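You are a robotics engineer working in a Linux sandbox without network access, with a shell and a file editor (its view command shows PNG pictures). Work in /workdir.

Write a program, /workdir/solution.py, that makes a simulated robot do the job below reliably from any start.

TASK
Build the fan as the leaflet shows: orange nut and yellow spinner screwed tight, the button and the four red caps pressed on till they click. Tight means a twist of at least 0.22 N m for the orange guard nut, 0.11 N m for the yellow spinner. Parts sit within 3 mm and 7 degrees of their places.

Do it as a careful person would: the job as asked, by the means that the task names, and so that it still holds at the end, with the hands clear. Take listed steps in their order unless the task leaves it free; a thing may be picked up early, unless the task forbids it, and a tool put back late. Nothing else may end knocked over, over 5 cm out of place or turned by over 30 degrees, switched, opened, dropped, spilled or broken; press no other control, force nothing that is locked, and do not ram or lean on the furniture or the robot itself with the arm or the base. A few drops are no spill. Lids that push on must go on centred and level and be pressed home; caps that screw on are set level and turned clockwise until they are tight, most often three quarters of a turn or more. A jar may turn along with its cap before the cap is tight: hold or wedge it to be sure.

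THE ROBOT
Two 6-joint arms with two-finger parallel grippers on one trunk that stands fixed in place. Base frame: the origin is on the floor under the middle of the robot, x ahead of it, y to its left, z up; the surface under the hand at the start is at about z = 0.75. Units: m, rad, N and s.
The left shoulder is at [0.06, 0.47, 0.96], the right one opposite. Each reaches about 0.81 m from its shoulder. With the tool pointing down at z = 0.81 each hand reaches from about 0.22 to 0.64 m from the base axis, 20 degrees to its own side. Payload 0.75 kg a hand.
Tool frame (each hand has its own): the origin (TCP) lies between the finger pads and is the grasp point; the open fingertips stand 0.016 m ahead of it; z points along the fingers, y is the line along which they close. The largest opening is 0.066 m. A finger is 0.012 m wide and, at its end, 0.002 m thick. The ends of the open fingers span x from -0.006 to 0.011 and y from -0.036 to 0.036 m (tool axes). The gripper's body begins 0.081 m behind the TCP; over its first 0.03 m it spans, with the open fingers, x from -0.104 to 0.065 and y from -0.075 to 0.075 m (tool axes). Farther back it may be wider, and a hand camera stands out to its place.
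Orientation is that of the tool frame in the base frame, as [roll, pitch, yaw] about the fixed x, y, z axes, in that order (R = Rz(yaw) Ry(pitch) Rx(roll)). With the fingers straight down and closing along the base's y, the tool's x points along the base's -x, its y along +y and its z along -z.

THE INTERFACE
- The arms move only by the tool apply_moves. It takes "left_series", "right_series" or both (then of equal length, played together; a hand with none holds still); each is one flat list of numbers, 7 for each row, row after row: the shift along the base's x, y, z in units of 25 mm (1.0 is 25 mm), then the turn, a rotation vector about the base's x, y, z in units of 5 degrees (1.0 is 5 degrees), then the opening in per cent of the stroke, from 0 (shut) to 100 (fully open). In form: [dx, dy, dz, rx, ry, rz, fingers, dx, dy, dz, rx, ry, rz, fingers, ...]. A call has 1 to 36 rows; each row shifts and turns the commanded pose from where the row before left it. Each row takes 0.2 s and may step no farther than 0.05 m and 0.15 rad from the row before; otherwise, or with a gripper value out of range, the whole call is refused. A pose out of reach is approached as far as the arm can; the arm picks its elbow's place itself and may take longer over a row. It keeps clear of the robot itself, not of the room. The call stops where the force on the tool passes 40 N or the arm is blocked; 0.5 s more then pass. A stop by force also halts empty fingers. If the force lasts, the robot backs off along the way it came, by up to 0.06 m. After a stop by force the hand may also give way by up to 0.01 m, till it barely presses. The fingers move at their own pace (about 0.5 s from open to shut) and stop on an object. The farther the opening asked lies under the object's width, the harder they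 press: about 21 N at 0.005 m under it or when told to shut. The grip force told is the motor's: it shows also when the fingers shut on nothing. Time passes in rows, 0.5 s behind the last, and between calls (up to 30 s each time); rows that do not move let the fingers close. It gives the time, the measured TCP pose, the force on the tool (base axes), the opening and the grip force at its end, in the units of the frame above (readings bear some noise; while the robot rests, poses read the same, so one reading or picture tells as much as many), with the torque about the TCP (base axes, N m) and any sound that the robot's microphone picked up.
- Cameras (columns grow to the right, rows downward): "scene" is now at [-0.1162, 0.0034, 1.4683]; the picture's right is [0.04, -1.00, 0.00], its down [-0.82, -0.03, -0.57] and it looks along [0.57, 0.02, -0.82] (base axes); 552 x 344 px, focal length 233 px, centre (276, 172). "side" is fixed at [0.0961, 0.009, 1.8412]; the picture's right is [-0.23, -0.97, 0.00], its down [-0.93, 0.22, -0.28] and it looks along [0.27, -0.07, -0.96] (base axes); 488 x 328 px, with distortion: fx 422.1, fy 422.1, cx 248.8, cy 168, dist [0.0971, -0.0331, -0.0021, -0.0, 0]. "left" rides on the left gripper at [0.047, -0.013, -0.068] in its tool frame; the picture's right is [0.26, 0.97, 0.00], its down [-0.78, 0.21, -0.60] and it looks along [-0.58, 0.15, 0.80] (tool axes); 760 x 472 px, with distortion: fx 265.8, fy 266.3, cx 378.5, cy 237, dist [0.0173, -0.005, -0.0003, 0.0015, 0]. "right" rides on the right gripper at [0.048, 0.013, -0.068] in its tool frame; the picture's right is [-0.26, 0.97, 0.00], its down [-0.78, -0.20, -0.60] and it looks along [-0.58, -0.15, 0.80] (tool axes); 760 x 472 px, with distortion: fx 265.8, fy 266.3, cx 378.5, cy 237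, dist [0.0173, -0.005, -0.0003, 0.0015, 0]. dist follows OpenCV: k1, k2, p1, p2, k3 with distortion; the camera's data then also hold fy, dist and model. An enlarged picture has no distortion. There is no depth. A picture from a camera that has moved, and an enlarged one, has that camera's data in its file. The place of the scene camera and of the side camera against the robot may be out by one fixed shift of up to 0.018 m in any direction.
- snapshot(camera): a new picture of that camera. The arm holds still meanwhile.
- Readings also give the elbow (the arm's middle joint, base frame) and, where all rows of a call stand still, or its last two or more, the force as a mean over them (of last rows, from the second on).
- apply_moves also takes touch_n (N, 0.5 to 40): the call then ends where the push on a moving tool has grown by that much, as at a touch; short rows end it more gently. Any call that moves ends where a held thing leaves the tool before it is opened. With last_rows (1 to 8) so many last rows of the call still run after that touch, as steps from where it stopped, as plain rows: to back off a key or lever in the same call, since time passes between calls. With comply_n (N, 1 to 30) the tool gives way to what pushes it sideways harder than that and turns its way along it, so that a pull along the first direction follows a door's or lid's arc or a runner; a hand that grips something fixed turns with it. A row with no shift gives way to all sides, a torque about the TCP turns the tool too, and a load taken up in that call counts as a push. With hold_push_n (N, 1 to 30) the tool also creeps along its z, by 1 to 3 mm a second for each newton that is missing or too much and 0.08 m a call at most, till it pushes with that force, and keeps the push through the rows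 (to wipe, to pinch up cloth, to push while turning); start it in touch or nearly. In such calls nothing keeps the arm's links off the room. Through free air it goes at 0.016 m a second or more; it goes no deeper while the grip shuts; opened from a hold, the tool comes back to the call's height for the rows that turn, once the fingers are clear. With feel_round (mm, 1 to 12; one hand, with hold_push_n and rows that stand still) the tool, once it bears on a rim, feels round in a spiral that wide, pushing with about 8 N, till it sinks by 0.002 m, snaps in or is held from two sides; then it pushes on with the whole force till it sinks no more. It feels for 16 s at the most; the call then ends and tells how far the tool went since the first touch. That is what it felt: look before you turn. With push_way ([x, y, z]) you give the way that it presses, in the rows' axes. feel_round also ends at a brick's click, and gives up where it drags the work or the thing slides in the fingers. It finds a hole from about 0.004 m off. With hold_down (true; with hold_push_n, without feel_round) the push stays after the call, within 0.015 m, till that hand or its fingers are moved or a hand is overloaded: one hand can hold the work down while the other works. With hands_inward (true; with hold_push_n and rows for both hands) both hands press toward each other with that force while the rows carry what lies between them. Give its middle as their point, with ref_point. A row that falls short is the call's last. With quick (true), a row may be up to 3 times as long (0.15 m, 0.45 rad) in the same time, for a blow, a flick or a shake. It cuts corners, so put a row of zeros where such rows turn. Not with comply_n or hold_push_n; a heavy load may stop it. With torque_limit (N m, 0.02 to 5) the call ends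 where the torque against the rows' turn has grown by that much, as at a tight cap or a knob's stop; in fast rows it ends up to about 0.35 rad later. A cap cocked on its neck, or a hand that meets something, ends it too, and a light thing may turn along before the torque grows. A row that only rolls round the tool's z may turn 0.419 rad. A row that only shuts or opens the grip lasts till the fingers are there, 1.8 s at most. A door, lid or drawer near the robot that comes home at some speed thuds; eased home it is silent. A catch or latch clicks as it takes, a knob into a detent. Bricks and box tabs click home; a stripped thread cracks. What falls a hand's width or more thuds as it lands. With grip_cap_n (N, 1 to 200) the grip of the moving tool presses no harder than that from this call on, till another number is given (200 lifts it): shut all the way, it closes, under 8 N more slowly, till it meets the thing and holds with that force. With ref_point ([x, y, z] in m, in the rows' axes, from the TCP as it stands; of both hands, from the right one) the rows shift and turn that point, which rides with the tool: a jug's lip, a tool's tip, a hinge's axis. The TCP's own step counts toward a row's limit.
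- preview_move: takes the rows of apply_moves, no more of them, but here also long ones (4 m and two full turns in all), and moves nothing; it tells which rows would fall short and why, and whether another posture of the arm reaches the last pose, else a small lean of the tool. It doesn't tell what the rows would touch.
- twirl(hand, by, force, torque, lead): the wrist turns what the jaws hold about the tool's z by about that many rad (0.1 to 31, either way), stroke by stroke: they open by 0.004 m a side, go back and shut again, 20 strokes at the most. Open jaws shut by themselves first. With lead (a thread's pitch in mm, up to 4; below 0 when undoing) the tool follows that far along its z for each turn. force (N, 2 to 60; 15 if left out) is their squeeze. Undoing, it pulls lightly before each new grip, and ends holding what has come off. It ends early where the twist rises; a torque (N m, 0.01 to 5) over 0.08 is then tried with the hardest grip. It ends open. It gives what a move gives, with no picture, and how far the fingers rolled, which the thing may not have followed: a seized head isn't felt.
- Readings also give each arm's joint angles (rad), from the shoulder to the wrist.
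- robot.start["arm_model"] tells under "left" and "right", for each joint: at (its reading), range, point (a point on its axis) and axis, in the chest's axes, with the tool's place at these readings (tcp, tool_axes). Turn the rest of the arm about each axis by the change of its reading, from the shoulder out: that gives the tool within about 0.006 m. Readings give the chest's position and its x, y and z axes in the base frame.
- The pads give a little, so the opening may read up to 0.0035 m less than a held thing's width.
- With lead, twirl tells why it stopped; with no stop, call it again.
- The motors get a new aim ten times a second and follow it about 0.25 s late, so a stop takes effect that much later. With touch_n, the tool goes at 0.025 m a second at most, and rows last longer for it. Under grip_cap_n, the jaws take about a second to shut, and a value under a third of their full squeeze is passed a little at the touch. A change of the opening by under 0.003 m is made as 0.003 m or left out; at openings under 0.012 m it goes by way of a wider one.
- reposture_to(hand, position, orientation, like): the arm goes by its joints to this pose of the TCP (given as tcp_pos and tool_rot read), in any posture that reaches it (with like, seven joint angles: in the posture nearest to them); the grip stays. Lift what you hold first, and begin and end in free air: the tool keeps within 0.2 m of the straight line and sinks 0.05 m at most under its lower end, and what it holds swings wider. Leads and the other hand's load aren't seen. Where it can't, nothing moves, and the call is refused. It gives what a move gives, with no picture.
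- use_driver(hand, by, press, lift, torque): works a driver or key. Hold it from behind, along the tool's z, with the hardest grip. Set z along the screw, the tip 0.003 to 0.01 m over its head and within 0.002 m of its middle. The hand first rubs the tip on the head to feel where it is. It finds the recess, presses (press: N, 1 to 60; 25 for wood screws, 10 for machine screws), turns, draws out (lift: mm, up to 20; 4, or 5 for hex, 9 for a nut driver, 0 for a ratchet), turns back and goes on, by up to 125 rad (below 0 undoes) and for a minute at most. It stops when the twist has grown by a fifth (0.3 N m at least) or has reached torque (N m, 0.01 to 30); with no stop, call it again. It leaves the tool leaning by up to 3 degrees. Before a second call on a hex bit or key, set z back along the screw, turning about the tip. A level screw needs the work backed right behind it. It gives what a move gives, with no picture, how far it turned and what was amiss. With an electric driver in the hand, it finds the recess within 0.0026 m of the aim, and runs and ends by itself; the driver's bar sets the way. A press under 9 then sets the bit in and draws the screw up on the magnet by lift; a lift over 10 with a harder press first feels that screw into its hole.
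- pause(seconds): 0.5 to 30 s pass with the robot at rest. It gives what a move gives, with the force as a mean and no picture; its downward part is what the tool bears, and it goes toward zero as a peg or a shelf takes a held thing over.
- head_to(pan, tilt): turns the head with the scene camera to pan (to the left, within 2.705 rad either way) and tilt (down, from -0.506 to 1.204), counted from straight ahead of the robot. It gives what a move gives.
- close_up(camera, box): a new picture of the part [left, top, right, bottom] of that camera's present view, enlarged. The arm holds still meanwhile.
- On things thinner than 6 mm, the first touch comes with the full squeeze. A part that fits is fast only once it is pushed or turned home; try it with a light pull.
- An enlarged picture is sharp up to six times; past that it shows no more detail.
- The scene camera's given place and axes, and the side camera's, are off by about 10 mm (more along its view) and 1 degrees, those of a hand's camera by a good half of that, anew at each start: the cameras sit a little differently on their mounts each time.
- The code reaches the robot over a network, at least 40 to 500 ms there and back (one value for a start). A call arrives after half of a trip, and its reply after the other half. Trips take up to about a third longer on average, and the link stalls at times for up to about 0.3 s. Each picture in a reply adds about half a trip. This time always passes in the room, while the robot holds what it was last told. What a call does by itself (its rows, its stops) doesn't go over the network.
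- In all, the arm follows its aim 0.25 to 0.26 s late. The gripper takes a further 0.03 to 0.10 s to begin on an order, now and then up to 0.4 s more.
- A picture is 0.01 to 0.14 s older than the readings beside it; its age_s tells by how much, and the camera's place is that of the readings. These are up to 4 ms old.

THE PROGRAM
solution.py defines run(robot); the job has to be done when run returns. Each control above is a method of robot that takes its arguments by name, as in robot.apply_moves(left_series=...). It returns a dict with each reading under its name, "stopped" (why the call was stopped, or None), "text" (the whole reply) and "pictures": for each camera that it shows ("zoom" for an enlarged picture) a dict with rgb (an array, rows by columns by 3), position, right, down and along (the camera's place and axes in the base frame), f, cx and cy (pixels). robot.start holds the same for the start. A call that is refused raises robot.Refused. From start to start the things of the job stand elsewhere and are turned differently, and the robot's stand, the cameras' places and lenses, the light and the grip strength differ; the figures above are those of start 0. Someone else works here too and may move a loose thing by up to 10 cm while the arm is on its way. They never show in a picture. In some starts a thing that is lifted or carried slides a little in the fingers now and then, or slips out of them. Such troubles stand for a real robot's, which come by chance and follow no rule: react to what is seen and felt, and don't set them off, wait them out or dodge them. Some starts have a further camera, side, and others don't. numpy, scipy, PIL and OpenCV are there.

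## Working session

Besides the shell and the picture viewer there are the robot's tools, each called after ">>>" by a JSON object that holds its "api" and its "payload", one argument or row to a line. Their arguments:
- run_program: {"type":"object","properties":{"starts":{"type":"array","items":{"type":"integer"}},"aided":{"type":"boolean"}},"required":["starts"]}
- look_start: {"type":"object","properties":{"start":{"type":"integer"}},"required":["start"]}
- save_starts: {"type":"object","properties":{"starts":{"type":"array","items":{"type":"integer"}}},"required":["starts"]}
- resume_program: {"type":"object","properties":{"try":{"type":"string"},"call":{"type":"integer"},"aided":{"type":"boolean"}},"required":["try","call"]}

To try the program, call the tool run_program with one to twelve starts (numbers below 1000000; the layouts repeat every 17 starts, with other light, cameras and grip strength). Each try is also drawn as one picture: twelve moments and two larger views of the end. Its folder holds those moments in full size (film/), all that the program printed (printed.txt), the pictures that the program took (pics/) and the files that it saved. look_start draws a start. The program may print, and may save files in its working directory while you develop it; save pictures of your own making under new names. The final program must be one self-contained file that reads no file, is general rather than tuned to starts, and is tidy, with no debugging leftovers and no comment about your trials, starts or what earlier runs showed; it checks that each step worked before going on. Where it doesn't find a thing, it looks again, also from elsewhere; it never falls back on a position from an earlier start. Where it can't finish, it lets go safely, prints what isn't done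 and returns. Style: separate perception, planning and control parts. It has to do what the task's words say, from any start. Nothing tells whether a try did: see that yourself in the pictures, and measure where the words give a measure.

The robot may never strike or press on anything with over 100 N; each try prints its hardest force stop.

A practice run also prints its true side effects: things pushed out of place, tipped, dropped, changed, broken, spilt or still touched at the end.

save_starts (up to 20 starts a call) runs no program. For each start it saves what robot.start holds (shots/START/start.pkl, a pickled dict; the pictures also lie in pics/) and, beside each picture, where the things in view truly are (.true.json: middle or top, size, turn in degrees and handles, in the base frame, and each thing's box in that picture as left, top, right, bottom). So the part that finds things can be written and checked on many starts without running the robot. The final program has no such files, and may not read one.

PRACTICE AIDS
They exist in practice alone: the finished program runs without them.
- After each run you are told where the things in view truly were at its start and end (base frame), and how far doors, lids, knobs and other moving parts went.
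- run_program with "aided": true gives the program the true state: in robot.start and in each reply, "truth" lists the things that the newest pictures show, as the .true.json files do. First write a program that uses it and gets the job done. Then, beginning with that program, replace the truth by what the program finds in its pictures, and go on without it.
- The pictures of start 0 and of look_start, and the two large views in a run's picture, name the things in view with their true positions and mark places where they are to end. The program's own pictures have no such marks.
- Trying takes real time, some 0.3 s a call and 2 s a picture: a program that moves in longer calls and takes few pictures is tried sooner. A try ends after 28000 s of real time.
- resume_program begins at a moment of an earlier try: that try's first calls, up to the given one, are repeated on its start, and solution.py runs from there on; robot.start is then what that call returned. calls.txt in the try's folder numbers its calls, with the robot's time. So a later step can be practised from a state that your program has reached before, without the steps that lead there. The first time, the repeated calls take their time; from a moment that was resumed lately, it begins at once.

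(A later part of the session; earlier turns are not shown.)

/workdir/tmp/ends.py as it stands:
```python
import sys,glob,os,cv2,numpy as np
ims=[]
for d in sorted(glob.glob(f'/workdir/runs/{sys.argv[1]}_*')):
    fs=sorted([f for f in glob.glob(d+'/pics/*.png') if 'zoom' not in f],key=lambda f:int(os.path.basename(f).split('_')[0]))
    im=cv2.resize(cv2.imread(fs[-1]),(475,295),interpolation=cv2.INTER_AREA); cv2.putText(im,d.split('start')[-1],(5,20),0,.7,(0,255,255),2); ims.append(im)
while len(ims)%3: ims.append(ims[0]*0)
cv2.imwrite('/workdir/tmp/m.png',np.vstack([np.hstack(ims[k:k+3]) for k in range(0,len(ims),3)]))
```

>>> {"api": "run_program", "payload": {
  "starts": [164,165,166,167,168,169,170,171,172,173,174,176],
  "aided": false
}}

```text
start 164: the program ran to its end; ended at 1141 s after 725 calls; force stops 0; side effects: none; picture: runs/088_start164/film.png
truly, at the start (base frame, m): fan foot with motor middle [0.527, 0.018, 0.835], turned 179.0 degrees; rear guard middle [0.5, 0.31, 0.785], turned -90.0 degrees; blue propeller middle [0.37, 0.165, 0.771], turned -90.0 degrees; front guard middle [0.554, -0.361, 0.784], turned 114.0 degrees; black push button middle [0.281, -0.171, 0.763], turned 16.0 degrees; orange guard nut middle [0.517, -0.181, 0.764], turned -88.0 degrees; yellow spinner middle [0.292, -0.013, 0.768], turned -148.0 degrees; red guard cap middle [0.377, -0.054, 0.766], turned 64.0 degrees; red guard cap middle [0.305, -0.223, 0.766], turned -11.0 degrees; red guard cap middle [0.395, -0.236, 0.766], turned -117.0 degrees; red guard cap middle [0.301, -0.316, 0.766], turned -54.0 degrees; fan parts board middle [0.445, 0.01, 0.754], turned -90.0 degrees
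truly, at the end (base frame, m): fan foot with motor middle [0.36, -0.04, 0.835], turned -152.0 degrees; rear guard middle [0.373, -0.067, 0.88], turned -62.0 degrees; blue propeller middle [0.372, -0.066, 0.888], turned -30.0 degrees; front guard middle [0.373, -0.067, 0.922], turned -152.0 degrees; black push button middle [0.325, 0.021, 0.788], turned 130.0 degrees; orange guard nut middle [0.373, -0.067, 0.862], turned -37.0 degrees; yellow spinner middle [0.373, -0.067, 0.913], turned -176.0 degrees; red guard cap middle [0.278, -0.038, 0.908], turned 179.0 degrees; red guard cap middle [0.402, 0.028, 0.908], turned -13.0 degrees; red guard cap middle [0.468, -0.095, 0.908], turned 122.0 degrees; red guard cap middle [0.345, -0.162, 0.908], turned -11.0 degrees; clothes peg jaw middle [0.5, -0.679, 0.86], turned to -0.0 degrees (shut 0.0, open 18.0); clothes peg middle [0.511, -0.679, 0.86], turned -89.0 degrees; clothes peg jaw middle [0.538, -0.679, 0.86], turned to -0.0 degrees (shut 0.0, open 18.0); clothes peg middle [0.549, -0.679, 0.86], turned -92.0 degrees; clothes peg middle [0.499, -0.768, 0.86], turned -85.0 degrees
truly, parts that move: clothes peg jaw turns from 0 (shut) to 18 (open) degrees: -0 at the start, -0 to -0 on the way, -0 at the end; clothes peg jaw turns from 0 (shut) to 18 (open) degrees: -0 at the start, -0 to -0 on the way, -0 at the end; clothes peg jaw turns from 0 (shut) to 18 (open) degrees: -0 at the start, -0 to -0 on the way, -0 at the end; clothes peg jaw turns from 0 (shut) to 18 (open) degrees: -0 at the start, -0 to -0 on the way, -0 at the end; clothes peg jaw turns from 0 (shut) to 18 (open) degrees: -0 at the start, -0 to -0 on the way, -0 at the end; tumble dryer water tank slides from 0 (shut) to 200 (open) mm: 0 at the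 start, 0 to 0 on the way, 0 at the end
The fan is built.

start 165: the program ran to its end; ended at 1171 s after 837 calls; force stops 0; side effects: none; picture: runs/088_start165/film.png
truly, at the start (base frame, m): fan foot with motor middle [0.537, 0.164, 0.835], turned -90.0 degrees; rear guard middle [0.5, 0.46, 0.785], turned -90.0 degrees; blue propeller middle [0.37, 0.315, 0.771], turned -90.0 degrees; front guard middle [0.548, -0.225, 0.784], turned 32.0 degrees; black push button middle [0.298, -0.019, 0.766], turned 140.0 degrees; orange guard nut middle [0.544, -0.009, 0.764], turned -71.0 degrees; yellow spinner middle [0.358, 0.002, 0.768], turned 33.0 degrees; red guard cap middle [0.34, 0.091, 0.766], turned -11.0 degrees; red guard cap middle [0.302, -0.165, 0.766], turned -111.0 degrees; red guard cap middle [0.322, -0.228, 0.766], turned 70.0 degrees; red guard cap middle [0.369, -0.103, 0.766], turned 162.0 degrees; fan parts board middle [0.445, 0.16, 0.754], turned -90.0 degrees; desk fan leaflet middle [0.762, 0.182, 0.883], turned -86.0 degrees
truly, at the end (base frame, m): fan foot with motor middle [0.351, 0.062, 0.835], turned -109.0 degrees; rear guard middle [0.378, 0.051, 0.88], turned 161.0 degrees; blue propeller middle [0.378, 0.051, 0.888], turned -165.0 degrees; front guard middle [0.379, 0.051, 0.922], turned 161.0 degrees; black push button middle [0.284, 0.084, 0.788], turned 126.0 degrees; orange guard nut middle [0.378, 0.051, 0.862], turned 172.0 degrees; yellow spinner middle [0.378, 0.051, 0.913], turned -17.0 degrees; red guard cap middle [0.468, 0.094, 0.908], turned 72.0 degrees; red guard cap middle [0.289, 0.008, 0.908], turned -133.0 degrees; red guard cap middle [0.422, -0.038, 0.908], turned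 -44.0 degrees; red guard cap middle [0.335, 0.14, 0.908], turned -177.0 degrees; clothes peg jaw middle [0.5, -0.529, 0.86], turned to -0.0 degrees (shut 0.0, open 18.0); clothes peg middle [0.511, -0.529, 0.86], turned -89.0 degrees; clothes peg middle [0.499, -0.618, 0.86], turned -85.0 degrees; clothes peg jaw middle [0.538, -0.529, 0.86], turned to -0.0 degrees (shut 0.0, open 18.0); clothes peg middle [0.549, -0.529, 0.86], turned -92.0 degrees
truly, parts that move: clothes peg jaw turns from 0 (shut) to 18 (open) degrees: -0 at the start, -0 to -0 on the way, -0 at the end; clothes peg jaw turns from 0 (shut) to 18 (open) degrees: -0 at the start, -0 to -0 on the way, -0 at the end; clothes peg jaw turns from 0 (shut) to 18 (open) degrees: -0 at the start, -0 to -0 on the way, -0 at the end; clothes peg jaw turns from 0 (shut) to 18 (open) degrees: -0 at the start, -0 to -0 on the way, -0 at the end; clothes peg jaw turns from 0 (shut) to 18 (open) degrees: -0 at the start, -0 to -0 on the way, -0 at the end; clothes peg jaw turns from 0 (shut) to 18 (open) degrees: -0 at the start, -0 to -0 on the way, -0 at the end; tumble dryer water tank slides from 0 (shut) to 200 (open) mm: 0 at the start, 0 to 0 on the way, 0 at the end
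The fan is built.

start 166: the program ran to its end; ended at 1133 s after 767 calls; force stops 0; side effects: none; picture: runs/088_start166/film.png
truly, at the start (base frame, m): fan foot with motor middle [0.456, 0.161, 0.835], turned -90.0 degrees; rear guard middle [0.5, 0.46, 0.785], turned -90.0 degrees; blue propeller middle [0.37, 0.315, 0.771], turned -90.0 degrees; front guard middle [0.52, -0.147, 0.785], turned 100.0 degrees; black push button middle [0.301, -0.046, 0.766], turned 148.0 degrees; orange guard nut middle [0.558, 0.009, 0.764], turned 4.0 degrees; yellow spinner middle [0.298, 0.194, 0.768], turned 65.0 degrees; red guard cap middle [0.431, -0.013, 0.766], turned 4.0 degrees; red guard cap middle [0.379, -0.075, 0.766], turned -42.0 degrees; red guard cap middle [0.365, -0.186, 0.766], turned -137.0 degrees; red guard cap middle [0.333, -0.271, 0.759], turned -74.0 degrees; fan parts board middle [0.445, 0.16, 0.754], turned -90.0 degrees; desk fan leaflet middle [0.744, 0.151, 0.883], turned -92.0 degrees
truly, at the end (base frame, m): fan foot with motor middle [0.318, -0.008, 0.834], turned -108.0 degrees; rear guard middle [0.345, -0.017, 0.879], turned 72.0 degrees; blue propeller middle [0.345, -0.017, 0.888], turned 43.0 degrees; front guard middle [0.344, -0.017, 0.922], turned 72.0 degrees; black push button middle [0.251, 0.012, 0.786], turned -35.0 degrees; orange guard nut middle [0.345, -0.018, 0.862], turned -114.0 degrees; yellow spinner middle [0.344, -0.017, 0.913], turned 142.0 degrees; red guard cap middle [0.432, 0.028, 0.909], turned 55.0 degrees; red guard cap middle [0.39, -0.105, 0.909], turned -31.0 degrees; red guard cap middle [0.299, 0.071, 0.906], turned -124.0 degrees; red guard cap middle [0.256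, -0.062, 0.906], turned -67.0 degrees; clothes peg jaw middle [0.5, -0.529, 0.86], turned to -0.0 degrees (shut 0.0, open 18.0); clothes peg middle [0.511, -0.529, 0.86], turned -89.0 degrees; clothes peg middle [0.499, -0.618, 0.86], turned -85.0 degrees; clothes peg jaw middle [0.538, -0.529, 0.86], turned to -0.0 degrees (shut 0.0, open 18.0); clothes peg middle [0.549, -0.529, 0.86], turned -92.0 degrees
truly, parts that move: clothes peg jaw turns from 0 (shut) to 18 (open) degrees: -0 at the start, -0 to -0 on the way, -0 at the end; clothes peg jaw turns from 0 (shut) to 18 (open) degrees: -0 at the start, -0 to -0 on the way, -0 at the end; clothes peg jaw turns from 0 (shut) to 18 (open) degrees: -0 at the start, -0 to -0 on the way, -0 at the end; clothes peg jaw turns from 0 (shut) to 18 (open) degrees: -0 at the start, -0 to -0 on the way, -0 at the end; clothes peg jaw turns from 0 (shut) to 18 (open) degrees: -0 at the start, -0 to -0 on the way, -0 at the end; tumble dryer water tank slides from 0 (shut) to 200 (open) mm: 0 at the start, 0 to 0 on the way, 0 at the end
The fan is built.

start 167: the program ran to its end; ended at 999 s after 683 calls; force stops 0; side effects: none; picture: runs/088_start167/film.png
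truly, at the start (base frame, m): fan foot with motor middle [0.456, 0.111, 0.835], turned -90.0 degrees; rear guard middle [0.498, 0.49, 0.785], turned -170.0 degrees; blue propeller middle [0.453, 0.288, 0.771], turned -164.0 degrees; front guard middle [0.534, -0.271, 0.784], turned -152.0 degrees; black push button middle [0.417, -0.074, 0.766], turned 16.0 degrees; orange guard nut middle [0.582, -0.105, 0.764], turned -153.0 degrees; yellow spinner middle [0.353, -0.067, 0.768], turned 25.0 degrees; red guard cap middle [0.299, -0.149, 0.766], turned 30.0 degrees; red guard cap middle [0.477, -0.12, 0.766], turned -101.0 degrees; red guard cap middle [0.512, -0.111, 0.766], turned 90.0 degrees; red guard cap middle [0.329, -0.263, 0.766], turned -45.0 degrees; fan parts board middle [0.445, 0.11, 0.754], turned -90.0 degrees; desk fan leaflet middle [0.78, 0.085, 0.883], turned -93.0 degrees
truly, at the end (base frame, m): fan foot with motor middle [0.337, 0.104, 0.835], turned -125.0 degrees; rear guard middle [0.36, 0.086, 0.88], turned 145.0 degrees; blue propeller middle [0.36, 0.086, 0.888], turned 163.0 degrees; front guard middle [0.36, 0.086, 0.922], turned -35.0 degrees; black push button middle [0.278, 0.143, 0.788], turned 49.0 degrees; orange guard nut middle [0.36, 0.086, 0.862], turned -153.0 degrees; yellow spinner middle [0.36, 0.086, 0.913], turned -10.0 degrees; red guard cap middle [0.457, 0.103, 0.908], turned -50.0 degrees; red guard cap middle [0.377, -0.012, 0.908], turned -32.0 degrees; red guard cap middle [0.262, 0.069, 0.908], turned 81.0 degrees; red guard cap middle [0.343, 0.183, 0.908], turned -52.0 degrees; clothes peg jaw middle [0.5, -0.579, 0.86], turned to -0.0 degrees (shut 0.0, open 18.0); clothes peg middle [0.511, -0.579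, 0.86], turned -89.0 degrees; clothes peg jaw middle [0.488, -0.669, 0.86], turned to -0.0 degrees (shut 0.0, open 18.0); clothes peg jaw middle [0.538, -0.579, 0.86], turned to -0.0 degrees (shut 0.0, open 18.0); clothes peg middle [0.499, -0.668, 0.86], turned -85.0 degrees
truly, parts that move: clothes peg jaw turns from 0 (shut) to 18 (open) degrees: -0 at the start, -0 to -0 on the way, -0 at the end; clothes peg jaw turns from 0 (shut) to 18 (open) degrees: -0 at the start, -0 to -0 on the way, -0 at the end; clothes peg jaw turns from 0 (shut) to 18 (open) degrees: -0 at the start, -0 to -0 on the way, -0 at the end; clothes peg jaw turns from 0 (shut) to 18 (open) degrees: -0 at the start, -0 to -0 on the way, -0 at the end; clothes peg jaw turns from 0 (shut) to 18 (open) degrees: -0 at the start, -0 to -0 on the way, -0 at the end; clothes peg jaw turns from 0 (shut) to 18 (open) degrees: -0 at the start, -0 to -0 on the way, -0 at the end; tumble dryer water tank slides from 0 (shut) to 200 (open) mm: 0 at the start, 0 to 0 on the way, 0 at the end
The fan is built.

start 168: the program ran to its end; ended at 1265 s after 719 calls; force stops 0; side effects: none; picture: runs/088_start168/film.png
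truly, at the start (base frame, m): fan foot with motor middle [0.455, 0.061, 0.835], turned -90.0 degrees; rear guard middle [0.5, 0.405, 0.785], turned 176.0 degrees; blue propeller middle [0.37, 0.215, 0.771], turned -90.0 degrees; front guard middle [0.53, -0.258, 0.785], turned 14.0 degrees; black push button middle [0.295, -0.254, 0.766], turned 145.0 degrees; orange guard nut middle [0.569, -0.093, 0.764], turned -20.0 degrees; yellow spinner middle [0.359, -0.057, 0.768], turned 53.0 degrees; red guard cap middle [0.292, 0.078, 0.766], turned 100.0 degrees; red guard cap middle [0.336, -0.349, 0.759], turned -91.0 degrees; red guard cap middle [0.377, -0.197, 0.766], turned 92.0 degrees; red guard cap middle [0.376, -0.281, 0.766], turned -18.0 degrees; fan parts board middle [0.445, 0.06, 0.754], turned -90.0 degrees
truly, at the end (base frame, m): fan foot with motor middle [0.342, -0.044, 0.835], turned -109.0 degrees; rear guard middle [0.369, -0.054, 0.879], turned 161.0 degrees; blue propeller middle [0.369, -0.055, 0.888], turned -152.0 degrees; front guard middle [0.368, -0.055, 0.922], turned -19.0 degrees; black push button middle [0.276, -0.023, 0.786], turned 35.0 degrees; orange guard nut middle [0.369, -0.055, 0.862], turned -3.0 degrees; yellow spinner middle [0.369, -0.055, 0.913], turned 100.0 degrees; red guard cap middle [0.325, 0.035, 0.906], turned 49.0 degrees; red guard cap middle [0.412, -0.143, 0.908], turned 11.0 degrees; red guard cap middle [0.457, -0.011, 0.908], turned 41.0 degrees; red guard cap middle [0.28, -0.098, 0.906], turned -3.0 degrees; clothes peg jaw middle [0.5, -0.629, 0.86], turned to -0.0 degrees (shut 0.0, open 18.0); clothes peg middle [0.511, -0.629, 0.86], turned -89.0 degrees; clothes peg jaw middle [0.539, -0.629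, 0.86], turned to -0.0 degrees (shut 0.0, open 18.0); clothes peg middle [0.549, -0.629, 0.86], turned -92.0 degrees; clothes peg jaw middle [0.488, -0.719, 0.86], turned to -0.0 degrees (shut 0.0, open 18.0)
truly, parts that move: clothes peg jaw turns from 0 (shut) to 18 (open) degrees: -0 at the start, -0 to -0 on the way, -0 at the end; clothes peg jaw turns from 0 (shut) to 18 (open) degrees: -0 at the start, -0 to -0 on the way, -0 at the end; clothes peg jaw turns from 0 (shut) to 18 (open) degrees: -0 at the start, -0 to -0 on the way, -0 at the end; clothes peg jaw turns from 0 (shut) to 18 (open) degrees: -0 at the start, -0 to -0 on the way, -0 at the end; clothes peg jaw turns from 0 (shut) to 18 (open) degrees: -0 at the start, -0 to -0 on the way, -0 at the end; clothes peg jaw turns from 0 (shut) to 18 (open) degrees: -0 at the start, -0 to -0 on the way, -0 at the end; tumble dryer water tank slides from 0 (shut) to 200 (open) mm: 0 at the start, 0 to 0 on the way, 0 at the end
Setback: the fingers shut to 32 mm on the foot.
Setback: the propeller is not where it was.
Setback: the left arm stopped: stopped in row 2 (left hand): the held thing left the tool; the commanded pose is now the measured one.
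The fan is built.

start 169: the program ran to its end; ended at 1194 s after 795 calls; force stops 0; side effects: none; picture: runs/088_start169/film.png
truly, at the start (base frame, m): fan foot with motor middle [0.456, 0.011, 0.835], turned -90.0 degrees; rear guard middle [0.5, 0.31, 0.785], turned -90.0 degrees; blue propeller middle [0.37, 0.165, 0.771], turned -90.0 degrees; front guard middle [0.539, -0.327, 0.785], turned -7.0 degrees; black push button middle [0.328, -0.014, 0.766], turned 74.0 degrees; orange guard nut middle [0.607, -0.137, 0.763], turned 80.0 degrees; yellow spinner middle [0.35, -0.153, 0.768], turned 159.0 degrees; red guard cap middle [0.313, 0.028, 0.766], turned 91.0 degrees; red guard cap middle [0.387, -0.426, 0.759], turned 113.0 degrees; red guard cap middle [0.376, -0.272, 0.766], turned -94.0 degrees; red guard cap middle [0.306, -0.22, 0.766], turned -36.0 degrees; fan parts board middle [0.445, 0.01, 0.754], turned -90.0 degrees
truly, at the end (base frame, m): fan foot with motor middle [0.331, -0.024, 0.835], turned -123.0 degrees; rear guard middle [0.355, -0.041, 0.879], turned -125.0 degrees; blue propeller middle [0.355, -0.04, 0.888], turned -47.0 degrees; front guard middle [0.354, -0.04, 0.922], turned 55.0 degrees; black push button middle [0.272, 0.014, 0.786], turned 57.0 degrees; orange guard nut middle [0.355, -0.041, 0.862], turned -16.0 degrees; yellow spinner middle [0.354, -0.04, 0.913], turned 9.0 degrees; red guard cap middle [0.336, 0.057, 0.906], turned 70.0 degrees; red guard cap middle [0.452, -0.023, 0.908], turned -71.0 degrees; red guard cap middle [0.372, -0.138, 0.908], turned -22.0 degrees; red guard cap middle [0.257, -0.058, 0.906], turned 4.0 degrees; clothes peg jaw middle [0.5, -0.679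, 0.86], turned to -0.0 degrees (shut 0.0, open 18.0); clothes peg middle [0.511, -0.679, 0.86], turned -89.0 degrees; clothes peg jaw middle [0.538, -0.679, 0.86], turned to -0.0 degrees (shut 0.0, open 18.0); clothes peg middle [0.549, -0.679, 0.86], turned -92.0 degrees; clothes peg middle [0.499, -0.768, 0.86], turned -85.0 degrees
truly, parts that move: clothes peg jaw turns from 0 (shut) to 18 (open) degrees: -0 at the start, -0 to -0 on the way, -0 at the end; clothes peg jaw turns from 0 (shut) to 18 (open) degrees: -0 at the start, -0 to -0 on the way, -0 at the end; clothes peg jaw turns from 0 (shut) to 18 (open) degrees: -0 at the start, -0 to -0 on the way, -0 at the end; clothes peg jaw turns from 0 (shut) to 18 (open) degrees: -0 at the start, -0 to -0 on the way, -0 at the end; clothes peg jaw turns from 0 (shut) to 18 (open) degrees: -0 at the start, -0 to -0 on the way, -0 at the end; tumble dryer water tank slides from 0 (shut) to 200 (open) mm: 0 at the start, 0 to 0 on the way, 0 at the end
The fan is built.

start 170: the program ran to its end; ended at 1368 s after 808 calls; force stops 0; side effects: none; picture: runs/088_start170/film.png
truly, at the start (base frame, m): fan foot with motor middle [0.523, -0.029, 0.835], turned -69.0 degrees; rear guard middle [0.5, 0.31, 0.785], turned -90.0 degrees; blue propeller middle [0.37, 0.165, 0.771], turned -90.0 degrees; front guard middle [0.471, -0.379, 0.785], turned -17.0 degrees; black push button middle [0.455, -0.199, 0.766], turned 150.0 degrees; orange guard nut middle [0.57, -0.19, 0.764], turned 85.0 degrees; yellow spinner middle [0.291, -0.168, 0.768], turned 87.0 degrees; red guard cap middle [0.275, -0.148, 0.758], turned 86.0 degrees; red guard cap middle [0.311, -0.371, 0.766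], turned 111.0 degrees; red guard cap middle [0.39, -0.234, 0.766], turned 35.0 degrees; red guard cap middle [0.314, -0.29, 0.766], turned 68.0 degrees; fan parts board middle [0.445, 0.01, 0.754], turned -90.0 degrees; clothes peg jaw middle [0.5, -0.679, 0.86], turned to -0.0 degrees (shut 0.0, open 18.0); clothes peg middle [0.511, -0.679, 0.86], turned -89.0 degrees; desk fan leaflet middle [0.766, 0.008, 0.883], turned -95.0 degrees; clothes peg jaw middle [0.538, -0.679, 0.86], turned to -0.0 degrees (shut 0.0, open 18.0)
truly, at the end (base frame, m): fan foot with motor middle [0.35, -0.069, 0.835], turned -101.0 degrees; rear guard middle [0.378, -0.076, 0.879], turned -101.0 degrees; blue propeller middle [0.378, -0.076, 0.888], turned -49.0 degrees; front guard middle [0.377, -0.076, 0.922], turned -11.0 degrees; black push button middle [0.281, -0.057, 0.786], turned -107.0 degrees; orange guard nut middle [0.378, -0.076, 0.862], turned 100.0 degrees; yellow spinner middle [0.378, -0.076, 0.913], turned -157.0 degrees; red guard cap middle [0.295, -0.13, 0.906], turned 135.0 degrees; red guard cap middle [0.46, -0.021, 0.908], turned -59.0 degrees; red guard cap middle [0.323, 0.007, 0.906], turned 53.0 degrees; red guard cap middle [0.432, -0.158, 0.908], turned 0.0 degrees; clothes peg jaw middle [0.5, -0.679, 0.86], turned to -0.0 degrees (shut 0.0, open 18.0); clothes peg middle [0.511, -0.679, 0.86], turned -89.0 degrees; clothes peg jaw middle [0.538, -0.679, 0.86], turned to -0.0 degrees (shut 0.0, open 18.0); clothes peg middle [0.549, -0.679, 0.86], turned -92.0 degrees; clothes peg middle [0.499, -0.768, 0.86], turned -85.0 degrees
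truly, parts that move: clothes peg jaw turns from 0 (shut) to 18 (open) degrees: -0 at the start, -0 to -0 on the way, -0 at the end; clothes peg jaw turns from 0 (shut) to 18 (open) degrees: -0 at the start, -0 to -0 on the way, -0 at the end; clothes peg jaw turns from 0 (shut) to 18 (open) degrees: -0 at the start, -0 to -0 on the way, -0 at the end; clothes peg jaw turns from 0 (shut) to 18 (open) degrees: -0 at the start, -0 to -0 on the way, -0 at the end; tumble dryer water tank slides from 0 (shut) to 200 (open) mm: 0 at the start, 0 to 0 on the way, 0 at the end; clothes peg jaw turns from 0 (shut) to 18 (open) degrees: -0 at the start, -0 to -0 on the way, -0 at the end
The fan is built.

start 171: the program ran to its end; ended at 1204 s after 870 calls; force stops 0; side effects: none; picture: runs/088_start171/film.png
truly, at the start (base frame, m): fan foot with motor middle [0.571, 0.133, 0.835], turned 93.0 degrees; rear guard middle [0.55, 0.46, 0.785], turned -90.0 degrees; blue propeller middle [0.42, 0.315, 0.771], turned -90.0 degrees; front guard middle [0.55, -0.14, 0.785], turned -90.0 degrees; black push button middle [0.343, 0.2, 0.766], turned 128.0 degrees; orange guard nut middle [0.585, 0.018, 0.764], turned 38.0 degrees; yellow spinner middle [0.343, -0.16, 0.768], turned -38.0 degrees; red guard cap middle [0.319, -0.048, 0.758], turned 94.0 degrees; red guard cap middle [0.474, -0.284, 0.759], turned 68.0 degrees; red guard cap middle [0.378, -0.098, 0.766], turned -32.0 degrees; red guard cap middle [0.418, -0.171, 0.766], turned -108.0 degrees; fan parts board middle [0.495, 0.16, 0.754], turned -90.0 degrees
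truly, at the end (base frame, m): fan foot with motor middle [0.43, 0.079, 0.835], turned 73.0 degrees; rear guard middle [0.402, 0.089, 0.88], turned -106.0 degrees; blue propeller middle [0.402, 0.089, 0.888], turned -118.0 degrees; front guard middle [0.402, 0.089, 0.922], turned -15.0 degrees; black push button middle [0.498, 0.06, 0.788], turned 21.0 degrees; orange guard nut middle [0.402, 0.089, 0.862], turned -10.0 degrees; yellow spinner middle [0.402, 0.089, 0.913], turned 109.0 degrees; red guard cap middle [0.489, 0.137, 0.908], turned -108.0 degrees; red guard cap middle [0.316, 0.041, 0.908], turned 5.0 degrees; red guard cap middle [0.451, 0.003, 0.908], turned -61.0 degrees; red guard cap middle [0.354, 0.176, 0.908], turned 150.0 degrees; clothes peg jaw middle [0.55, -0.529, 0.86], turned to -0.0 degrees (shut 0.0, open 18.0); clothes peg middle [0.561, -0.529, 0.86], turned -89.0 degrees; clothes peg middle [0.549, -0.618, 0.86], turned -85.0 degrees; clothes peg jaw middle [0.588, -0.529, 0.86], turned to -0.0 degrees (shut 0.0, open 18.0); clothes peg middle [0.599, -0.529, 0.86], turned -92.0 degrees
truly, parts that move: clothes peg jaw turns from 0 (shut) to 18 (open) degrees: -0 at the start, -0 to -0 on the way, -0 at the end; clothes peg jaw turns from 0 (shut) to 18 (open) degrees: -0 at the start, -0 to -0 on the way, -0 at the end; tumble dryer water tank slides from 0 (shut) to 200 (open) mm: 0 at the start, 0 to 0 on the way, 0 at the end; clothes peg jaw turns from 0 (shut) to 18 (open) degrees: -0 at the start, -0 to -0 on the way, -0 at the end; clothes peg jaw turns from 0 (shut) to 18 (open) degrees: -0 at the start, -0 to -0 on the way, -0 at the end; clothes peg jaw turns from 0 (shut) to 18 (open) degrees: -0 at the start, -0 to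 -0 on the way, -0 at the end; clothes peg jaw turns from 0 (shut) to 18 (open) degrees: -0 at the start, -0 to -0 on the way, -0 at the end
Setback: something is in the way under the nut.
The fan is built.

start 172: the program ran to its end; ended at 1253 s after 877 calls; force stops 0; side effects: none; picture: runs/088_start172/film.png
truly, at the start (base frame, m): fan foot with motor middle [0.506, 0.161, 0.835], turned -90.0 degrees; rear guard middle [0.55, 0.46, 0.785], turned -90.0 degrees; blue propeller middle [0.42, 0.315, 0.771], turned -90.0 degrees; front guard middle [0.573, -0.183, 0.785], turned 72.0 degrees; black push button middle [0.328, -0.122, 0.762], turned -11.0 degrees; orange guard nut middle [0.554, -0.015, 0.764], turned 88.0 degrees; yellow spinner middle [0.451, -0.019, 0.768], turned 38.0 degrees; red guard cap middle [0.368, 0.051, 0.766], turned 97.0 degrees; red guard cap middle [0.354, -0.255, 0.759], turned -13.0 degrees; red guard cap middle [0.422, -0.144, 0.766], turned 178.0 degrees; red guard cap middle [0.428, -0.237, 0.766], turned -65.0 degrees; fan parts board middle [0.495, 0.16, 0.754], turned -90.0 degrees
truly, at the end (base frame, m): fan foot with motor middle [0.38, -0.045, 0.835], turned -124.0 degrees; rear guard middle [0.404, -0.064, 0.879], turned -124.0 degrees; blue propeller middle [0.404, -0.063, 0.888], turned 132.0 degrees; front guard middle [0.403, -0.063, 0.922], turned 56.0 degrees; black push button middle [0.322, -0.007, 0.786], turned 71.0 degrees; orange guard nut middle [0.404, -0.063, 0.862], turned 42.0 degrees; yellow spinner middle [0.403, -0.063, 0.913], turned -2.0 degrees; red guard cap middle [0.385, 0.034, 0.906], turned 87.0 degrees; red guard cap middle [0.306, -0.082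, 0.906], turned 15.0 degrees; red guard cap middle [0.501, -0.045, 0.908], turned 39.0 degrees; red guard cap middle [0.422, -0.161, 0.908], turned -56.0 degrees; clothes peg jaw middle [0.55, -0.529, 0.86], turned to -0.0 degrees (shut 0.0, open 18.0); clothes peg middle [0.561, -0.529, 0.86], turned -89.0 degrees; clothes peg middle [0.549, -0.618, 0.86], turned -85.0 degrees; clothes peg jaw middle [0.588, -0.529, 0.86], turned to -0.0 degrees (shut 0.0, open 18.0); clothes peg middle [0.599, -0.529, 0.86], turned -92.0 degrees
truly, parts that move: clothes peg jaw turns from 0 (shut) to 18 (open) degrees: -0 at the start, -0 to -0 on the way, -0 at the end; clothes peg jaw turns from 0 (shut) to 18 (open) degrees: -0 at the start, -0 to -0 on the way, -0 at the end; clothes peg jaw turns from 0 (shut) to 18 (open) degrees: -0 at the start, -0 to -0 on the way, -0 at the end; clothes peg jaw turns from 0 (shut) to 18 (open) degrees: -0 at the start, -0 to -0 on the way, -0 at the end; clothes peg jaw turns from 0 (shut) to 18 (open) degrees: -0 at the start, -0 to -0 on the way, -0 at the end; tumble dryer water tank slides from 0 (shut) to 200 (open) mm: 0 at the start, 0 to 0 on the way, 0 at the end; clothes peg jaw turns from 0 (shut) to 18 (open) degrees: -0 at the start, -0 to -0 on the way, -0 at the end; clothes peg jaw turns from 0 (shut) to 18 (open) degrees: -0 at the start, -0 to -0 on the way, -0 at the end
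The fan is built.

start 173: the program ran to its end; ended at 1343 s after 773 calls; force stops 0; side effects: none; picture: runs/088_start173/film.png
truly, at the start (base frame, m): fan foot with motor middle [0.504, 0.065, 0.835], turned -90.0 degrees; rear guard middle [0.548, 0.363, 0.785], turned -90.0 degrees; blue propeller middle [0.418, 0.218, 0.771], turned -90.0 degrees; front guard middle [0.572, -0.277, 0.785], turned 94.0 degrees; black push button middle [0.355, 0.096, 0.766], turned -53.0 degrees; orange guard nut middle [0.626, -0.085, 0.764], turned -125.0 degrees; yellow spinner middle [0.375, -0.058, 0.768], turned -64.0 degrees; red guard cap middle [0.329, -0.35, 0.759], turned -158.0 degrees; red guard cap middle [0.355, -0.191, 0.766], turned -153.0 degrees; red guard cap middle [0.442, -0.319, 0.766], turned 178.0 degrees; red guard cap middle [0.399, -0.313, 0.766], turned 8.0 degrees; fan parts board middle [0.494, 0.063, 0.754], turned -90.0 degrees
truly, at the end (base frame, m): fan foot with motor middle [0.376, -0.036, 0.835], turned -135.0 degrees; rear guard middle [0.396, -0.059, 0.88], turned 135.0 degrees; blue propeller middle [0.396, -0.058, 0.888], turned -38.0 degrees; front guard middle [0.397, -0.059, 0.922], turned 45.0 degrees; black push button middle [0.325, 0.013, 0.788], turned 176.0 degrees; orange guard nut middle [0.396, -0.058, 0.862], turned 150.0 degrees; yellow spinner middle [0.396, -0.058, 0.913], turned -28.0 degrees; red guard cap middle [0.495, -0.059, 0.908], turned 7.0 degrees; red guard cap middle [0.396, 0.04, 0.908], turned 179.0 degrees; red guard cap middle [0.297, -0.059, 0.908], turned 168.0 degrees; red guard cap middle [0.396, -0.158, 0.908], turned 63.0 degrees; clothes peg jaw middle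 [0.55, -0.629, 0.86], turned to -0.0 degrees (shut 0.0, open 18.0); clothes peg middle [0.561, -0.629, 0.86], turned -89.0 degrees; clothes peg jaw middle [0.589, -0.629, 0.86], turned to -0.0 degrees (shut 0.0, open 18.0); clothes peg middle [0.599, -0.629, 0.86], turned -92.0 degrees; clothes peg jaw middle [0.582, -0.715, 0.86], turned to -0.0 degrees (shut 0.0, open 18.0)
truly, parts that move: clothes peg jaw turns from 0 (shut) to 18 (open) degrees: -0 at the start, -0 to -0 on the way, -0 at the end; clothes peg jaw turns from 0 (shut) to 18 (open) degrees: -0 at the start, -0 to -0 on the way, -0 at the end; clothes peg jaw turns from 0 (shut) to 18 (open) degrees: -0 at the start, -0 to -0 on the way, -0 at the end; clothes peg jaw turns from 0 (shut) to 18 (open) degrees: -0 at the start, -0 to -0 on the way, -0 at the end; tumble dryer water tank slides from 0 (shut) to 200 (open) mm: 0 at the start, 0 to 0 on the way, 0 at the end; clothes peg jaw turns from 0 (shut) to 18 (open) degrees: -0 at the start, -0 to -0 on the way, -0 at the end
The fan is built.

start 174: the program ran to its end; ended at 1316 s after 910 calls; force stops 0; side effects: none; picture: runs/088_start174/film.png
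truly, at the start (base frame, m): fan foot with motor middle [0.537, 0.087, 0.835], turned 96.0 degrees; rear guard middle [0.496, 0.5, 0.785], turned -175.0 degrees; blue propeller middle [0.37, 0.265, 0.771], turned -90.0 degrees; front guard middle [0.51, -0.21, 0.785], turned 144.0 degrees; black push button middle [0.282, -0.082, 0.763], turned 0.0 degrees; orange guard nut middle [0.543, -0.03, 0.764], turned -18.0 degrees; yellow spinner middle [0.306, 0.034, 0.768], turned 176.0 degrees; red guard cap middle [0.359, 0.158, 0.766], turned -150.0 degrees; red guard cap middle [0.306, -0.304, 0.758], turned -12.0 degrees; red guard cap middle [0.324, -0.145, 0.766], turned -147.0 degrees; red guard cap middle [0.35, -0.323, 0.759], turned -161.0 degrees; fan parts board middle [0.445, 0.11, 0.754], turned -90.0 degrees; clothes peg jaw middle [0.5, -0.579, 0.86], turned to -0.0 degrees (shut 0.0, open 18.0); clothes peg middle [0.511, -0.579, 0.86], turned -89.0 degrees
truly, at the end (base frame, m): fan foot with motor middle [0.398, 0.043, 0.835], turned 38.0 degrees; rear guard middle [0.381, 0.067, 0.88], turned 128.0 degrees; blue propeller middle [0.381, 0.066, 0.888], turned -145.0 degrees; front guard middle [0.382, 0.067, 0.922], turned -142.0 degrees; black push button middle [0.443, -0.012, 0.788], turned -137.0 degrees; orange guard nut middle [0.381, 0.067, 0.862], turned 22.0 degrees; yellow spinner middle [0.381, 0.067, 0.913], turned 159.0 degrees; red guard cap middle [0.48, 0.055, 0.908], turned 25.0 degrees; red guard cap middle [0.37, -0.032, 0.908], turned -127.0 degrees; red guard cap middle [0.393, 0.165, 0.908], turned 176.0 degrees; red guard cap middle [0.283, 0.078, 0.908], turned 12.0 degrees; clothes peg jaw middle [0.5, -0.579, 0.86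], turned to -0.0 degrees (shut 0.0, open 18.0); clothes peg middle [0.511, -0.579, 0.86], turned -89.0 degrees; clothes peg jaw middle [0.538, -0.579, 0.86], turned to -0.0 degrees (shut 0.0, open 18.0); clothes peg middle [0.499, -0.668, 0.86], turned -85.0 degrees; clothes peg middle [0.549, -0.579, 0.86], turned -92.0 degrees
truly, parts that move: clothes peg jaw turns from 0 (shut) to 18 (open) degrees: -0 at the start, -0 to -0 on the way, -0 at the end; clothes peg jaw turns from 0 (shut) to 18 (open) degrees: -0 at the start, -0 to -0 on the way, -0 at the end; clothes peg jaw turns from 0 (shut) to 18 (open) degrees: -0 at the start, -0 to -0 on the way, -0 at the end; clothes peg jaw turns from 0 (shut) to 18 (open) degrees: -0 at the start, -0 to -0 on the way, -0 at the end; clothes peg jaw turns from 0 (shut) to 18 (open) degrees: -0 at the start, -0 to -0 on the way, -0 at the end; clothes peg jaw turns from 0 (shut) to 18 (open) degrees: -0 at the start, -0 to -0 on the way, -0 at the end; clothes peg jaw turns from 0 (shut) to 18 (open) degrees: -0 at the start, -0 to -0 on the way, -0 at the end; tumble dryer water tank slides from 0 (shut) to 200 (open) mm: 0 at the start, 0 to 0 on the way, 0 at the end
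The fan is built.

start 176: the program ran to its end; ended at 1035 s after 707 calls; force stops 0; side effects: none; picture: runs/088_start176/film.png
truly, at the start (base frame, m): fan foot with motor middle [0.456, -0.039, 0.835], turned -90.0 degrees; rear guard middle [0.544, 0.177, 0.785], turned 1.0 degrees; blue propeller middle [0.37, 0.115, 0.771], turned -90.0 degrees; front guard middle [0.473, -0.449, 0.785], turned -76.0 degrees; black push button middle [0.296, -0.074, 0.766], turned 90.0 degrees; orange guard nut middle [0.515, -0.185, 0.764], turned -90.0 degrees; yellow spinner middle [0.3, -0.12, 0.768], turned 161.0 degrees; red guard cap middle [0.302, -0.23, 0.766], turned -113.0 degrees; red guard cap middle [0.424, -0.306, 0.766], turned -49.0 degrees; red guard cap middle [0.306, -0.434, 0.766], turned 41.0 degrees; red guard cap middle [0.315, -0.476, 0.759], turned -70.0 degrees; fan parts board middle [0.445, -0.04, 0.754], turned -90.0 degrees
truly, at the end (base frame, m): fan foot with motor middle [0.387, -0.057, 0.835], turned -141.0 degrees; rear guard middle [0.404, -0.081, 0.88], turned -51.0 degrees; blue propeller middle [0.405, -0.081, 0.888], turned -24.0 degrees; front guard middle [0.405, -0.081, 0.922], turned -51.0 degrees; black push button middle [0.341, -0.003, 0.788], turned 90.0 degrees; orange guard nut middle [0.404, -0.081, 0.862], turned 64.0 degrees; yellow spinner middle [0.404, -0.081, 0.913], turned 131.0 degrees; red guard cap middle [0.416, 0.017, 0.908], turned -176.0 degrees; red guard cap middle [0.306, -0.07, 0.908], turned -80.0 degrees; red guard cap middle [0.393, -0.179, 0.908], turned 121.0 degrees; red guard cap middle [0.503, -0.092, 0.908], turned 100.0 degrees; clothes peg jaw middle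 [0.5, -0.729, 0.86], turned to -0.0 degrees (shut 0.0, open 18.0); clothes peg middle [0.511, -0.729, 0.86], turned -89.0 degrees; clothes peg jaw middle [0.539, -0.729, 0.86], turned to -0.0 degrees (shut 0.0, open 18.0); clothes peg middle [0.549, -0.729, 0.86], turned -92.0 degrees; clothes peg jaw middle [0.583, -0.729, 0.86], turned to -0.0 degrees (shut 0.0, open 18.0)
truly, parts that move: clothes peg jaw turns from 0 (shut) to 18 (open) degrees: -0 at the start, -0 to -0 on the way, -0 at the end; clothes peg jaw turns from 0 (shut) to 18 (open) degrees: -0 at the start, -0 to -0 on the way, -0 at the end; clothes peg jaw turns from 0 (shut) to 18 (open) degrees: -0 at the start, -0 to -0 on the way, -0 at the end; tumble dryer water tank slides from 0 (shut) to 200 (open) mm: 0 at the start, 0 to 0 on the way, 0 at the end
The fan is built.
```

```bash
cd /workdir && python tmp/ends.py 088; for s in 168 171; do echo == $s; cat runs/088_start$s/printed.txt; grep -n -i "thud\|left the tool\|crack" runs/088_start$s/calls.txt | cut -c1-220 | head; done; head -c 600 runs/088_start168/calls.txt
```

```text
== 168
Setback: the fingers shut to 32 mm on the foot.
Setback: the propeller is not where it was.
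Setback: the left arm stopped: stopped in row 2 (left hand): the held thing left the tool; the commanded pose is now the measured one.
The fan is built.
== 171
Setback: something is in the way under the nut.
The fan is built.
1 0.9 s reposture_to
2 6.2 s apply_moves
3 7.2 s reposture_to
4 11.6 s apply_moves
5 13.0 s head_to
6 13.3 s snapshot
7 13.8 s snapshot
8 14.4 s snapshot
9 14.9 s close_up
10 15.4 s close_up
11 15.9 s close_up
12 22.3 s apply_moves
13 22.6 s snapshot
14 23.1 s snapshot
15 28.0 s apply_moves
16 28.4 s snapshot
17 36.3 s apply_moves
18 36.6 s snapshot
19 42.1 s apply_moves
20 42.4 s snapshot
21 46.2 s apply_moves
22 46.6 s snapshot
23 51.4 s apply_moves
24 51.7 s snapshot
25 55.3 s apply_moves
26 55.6 s snapshot
27 64.1 s apply_moves
28 66.3 s apply_moves
29 66.7 s snapshot
30 70.4 s apply_moves
```

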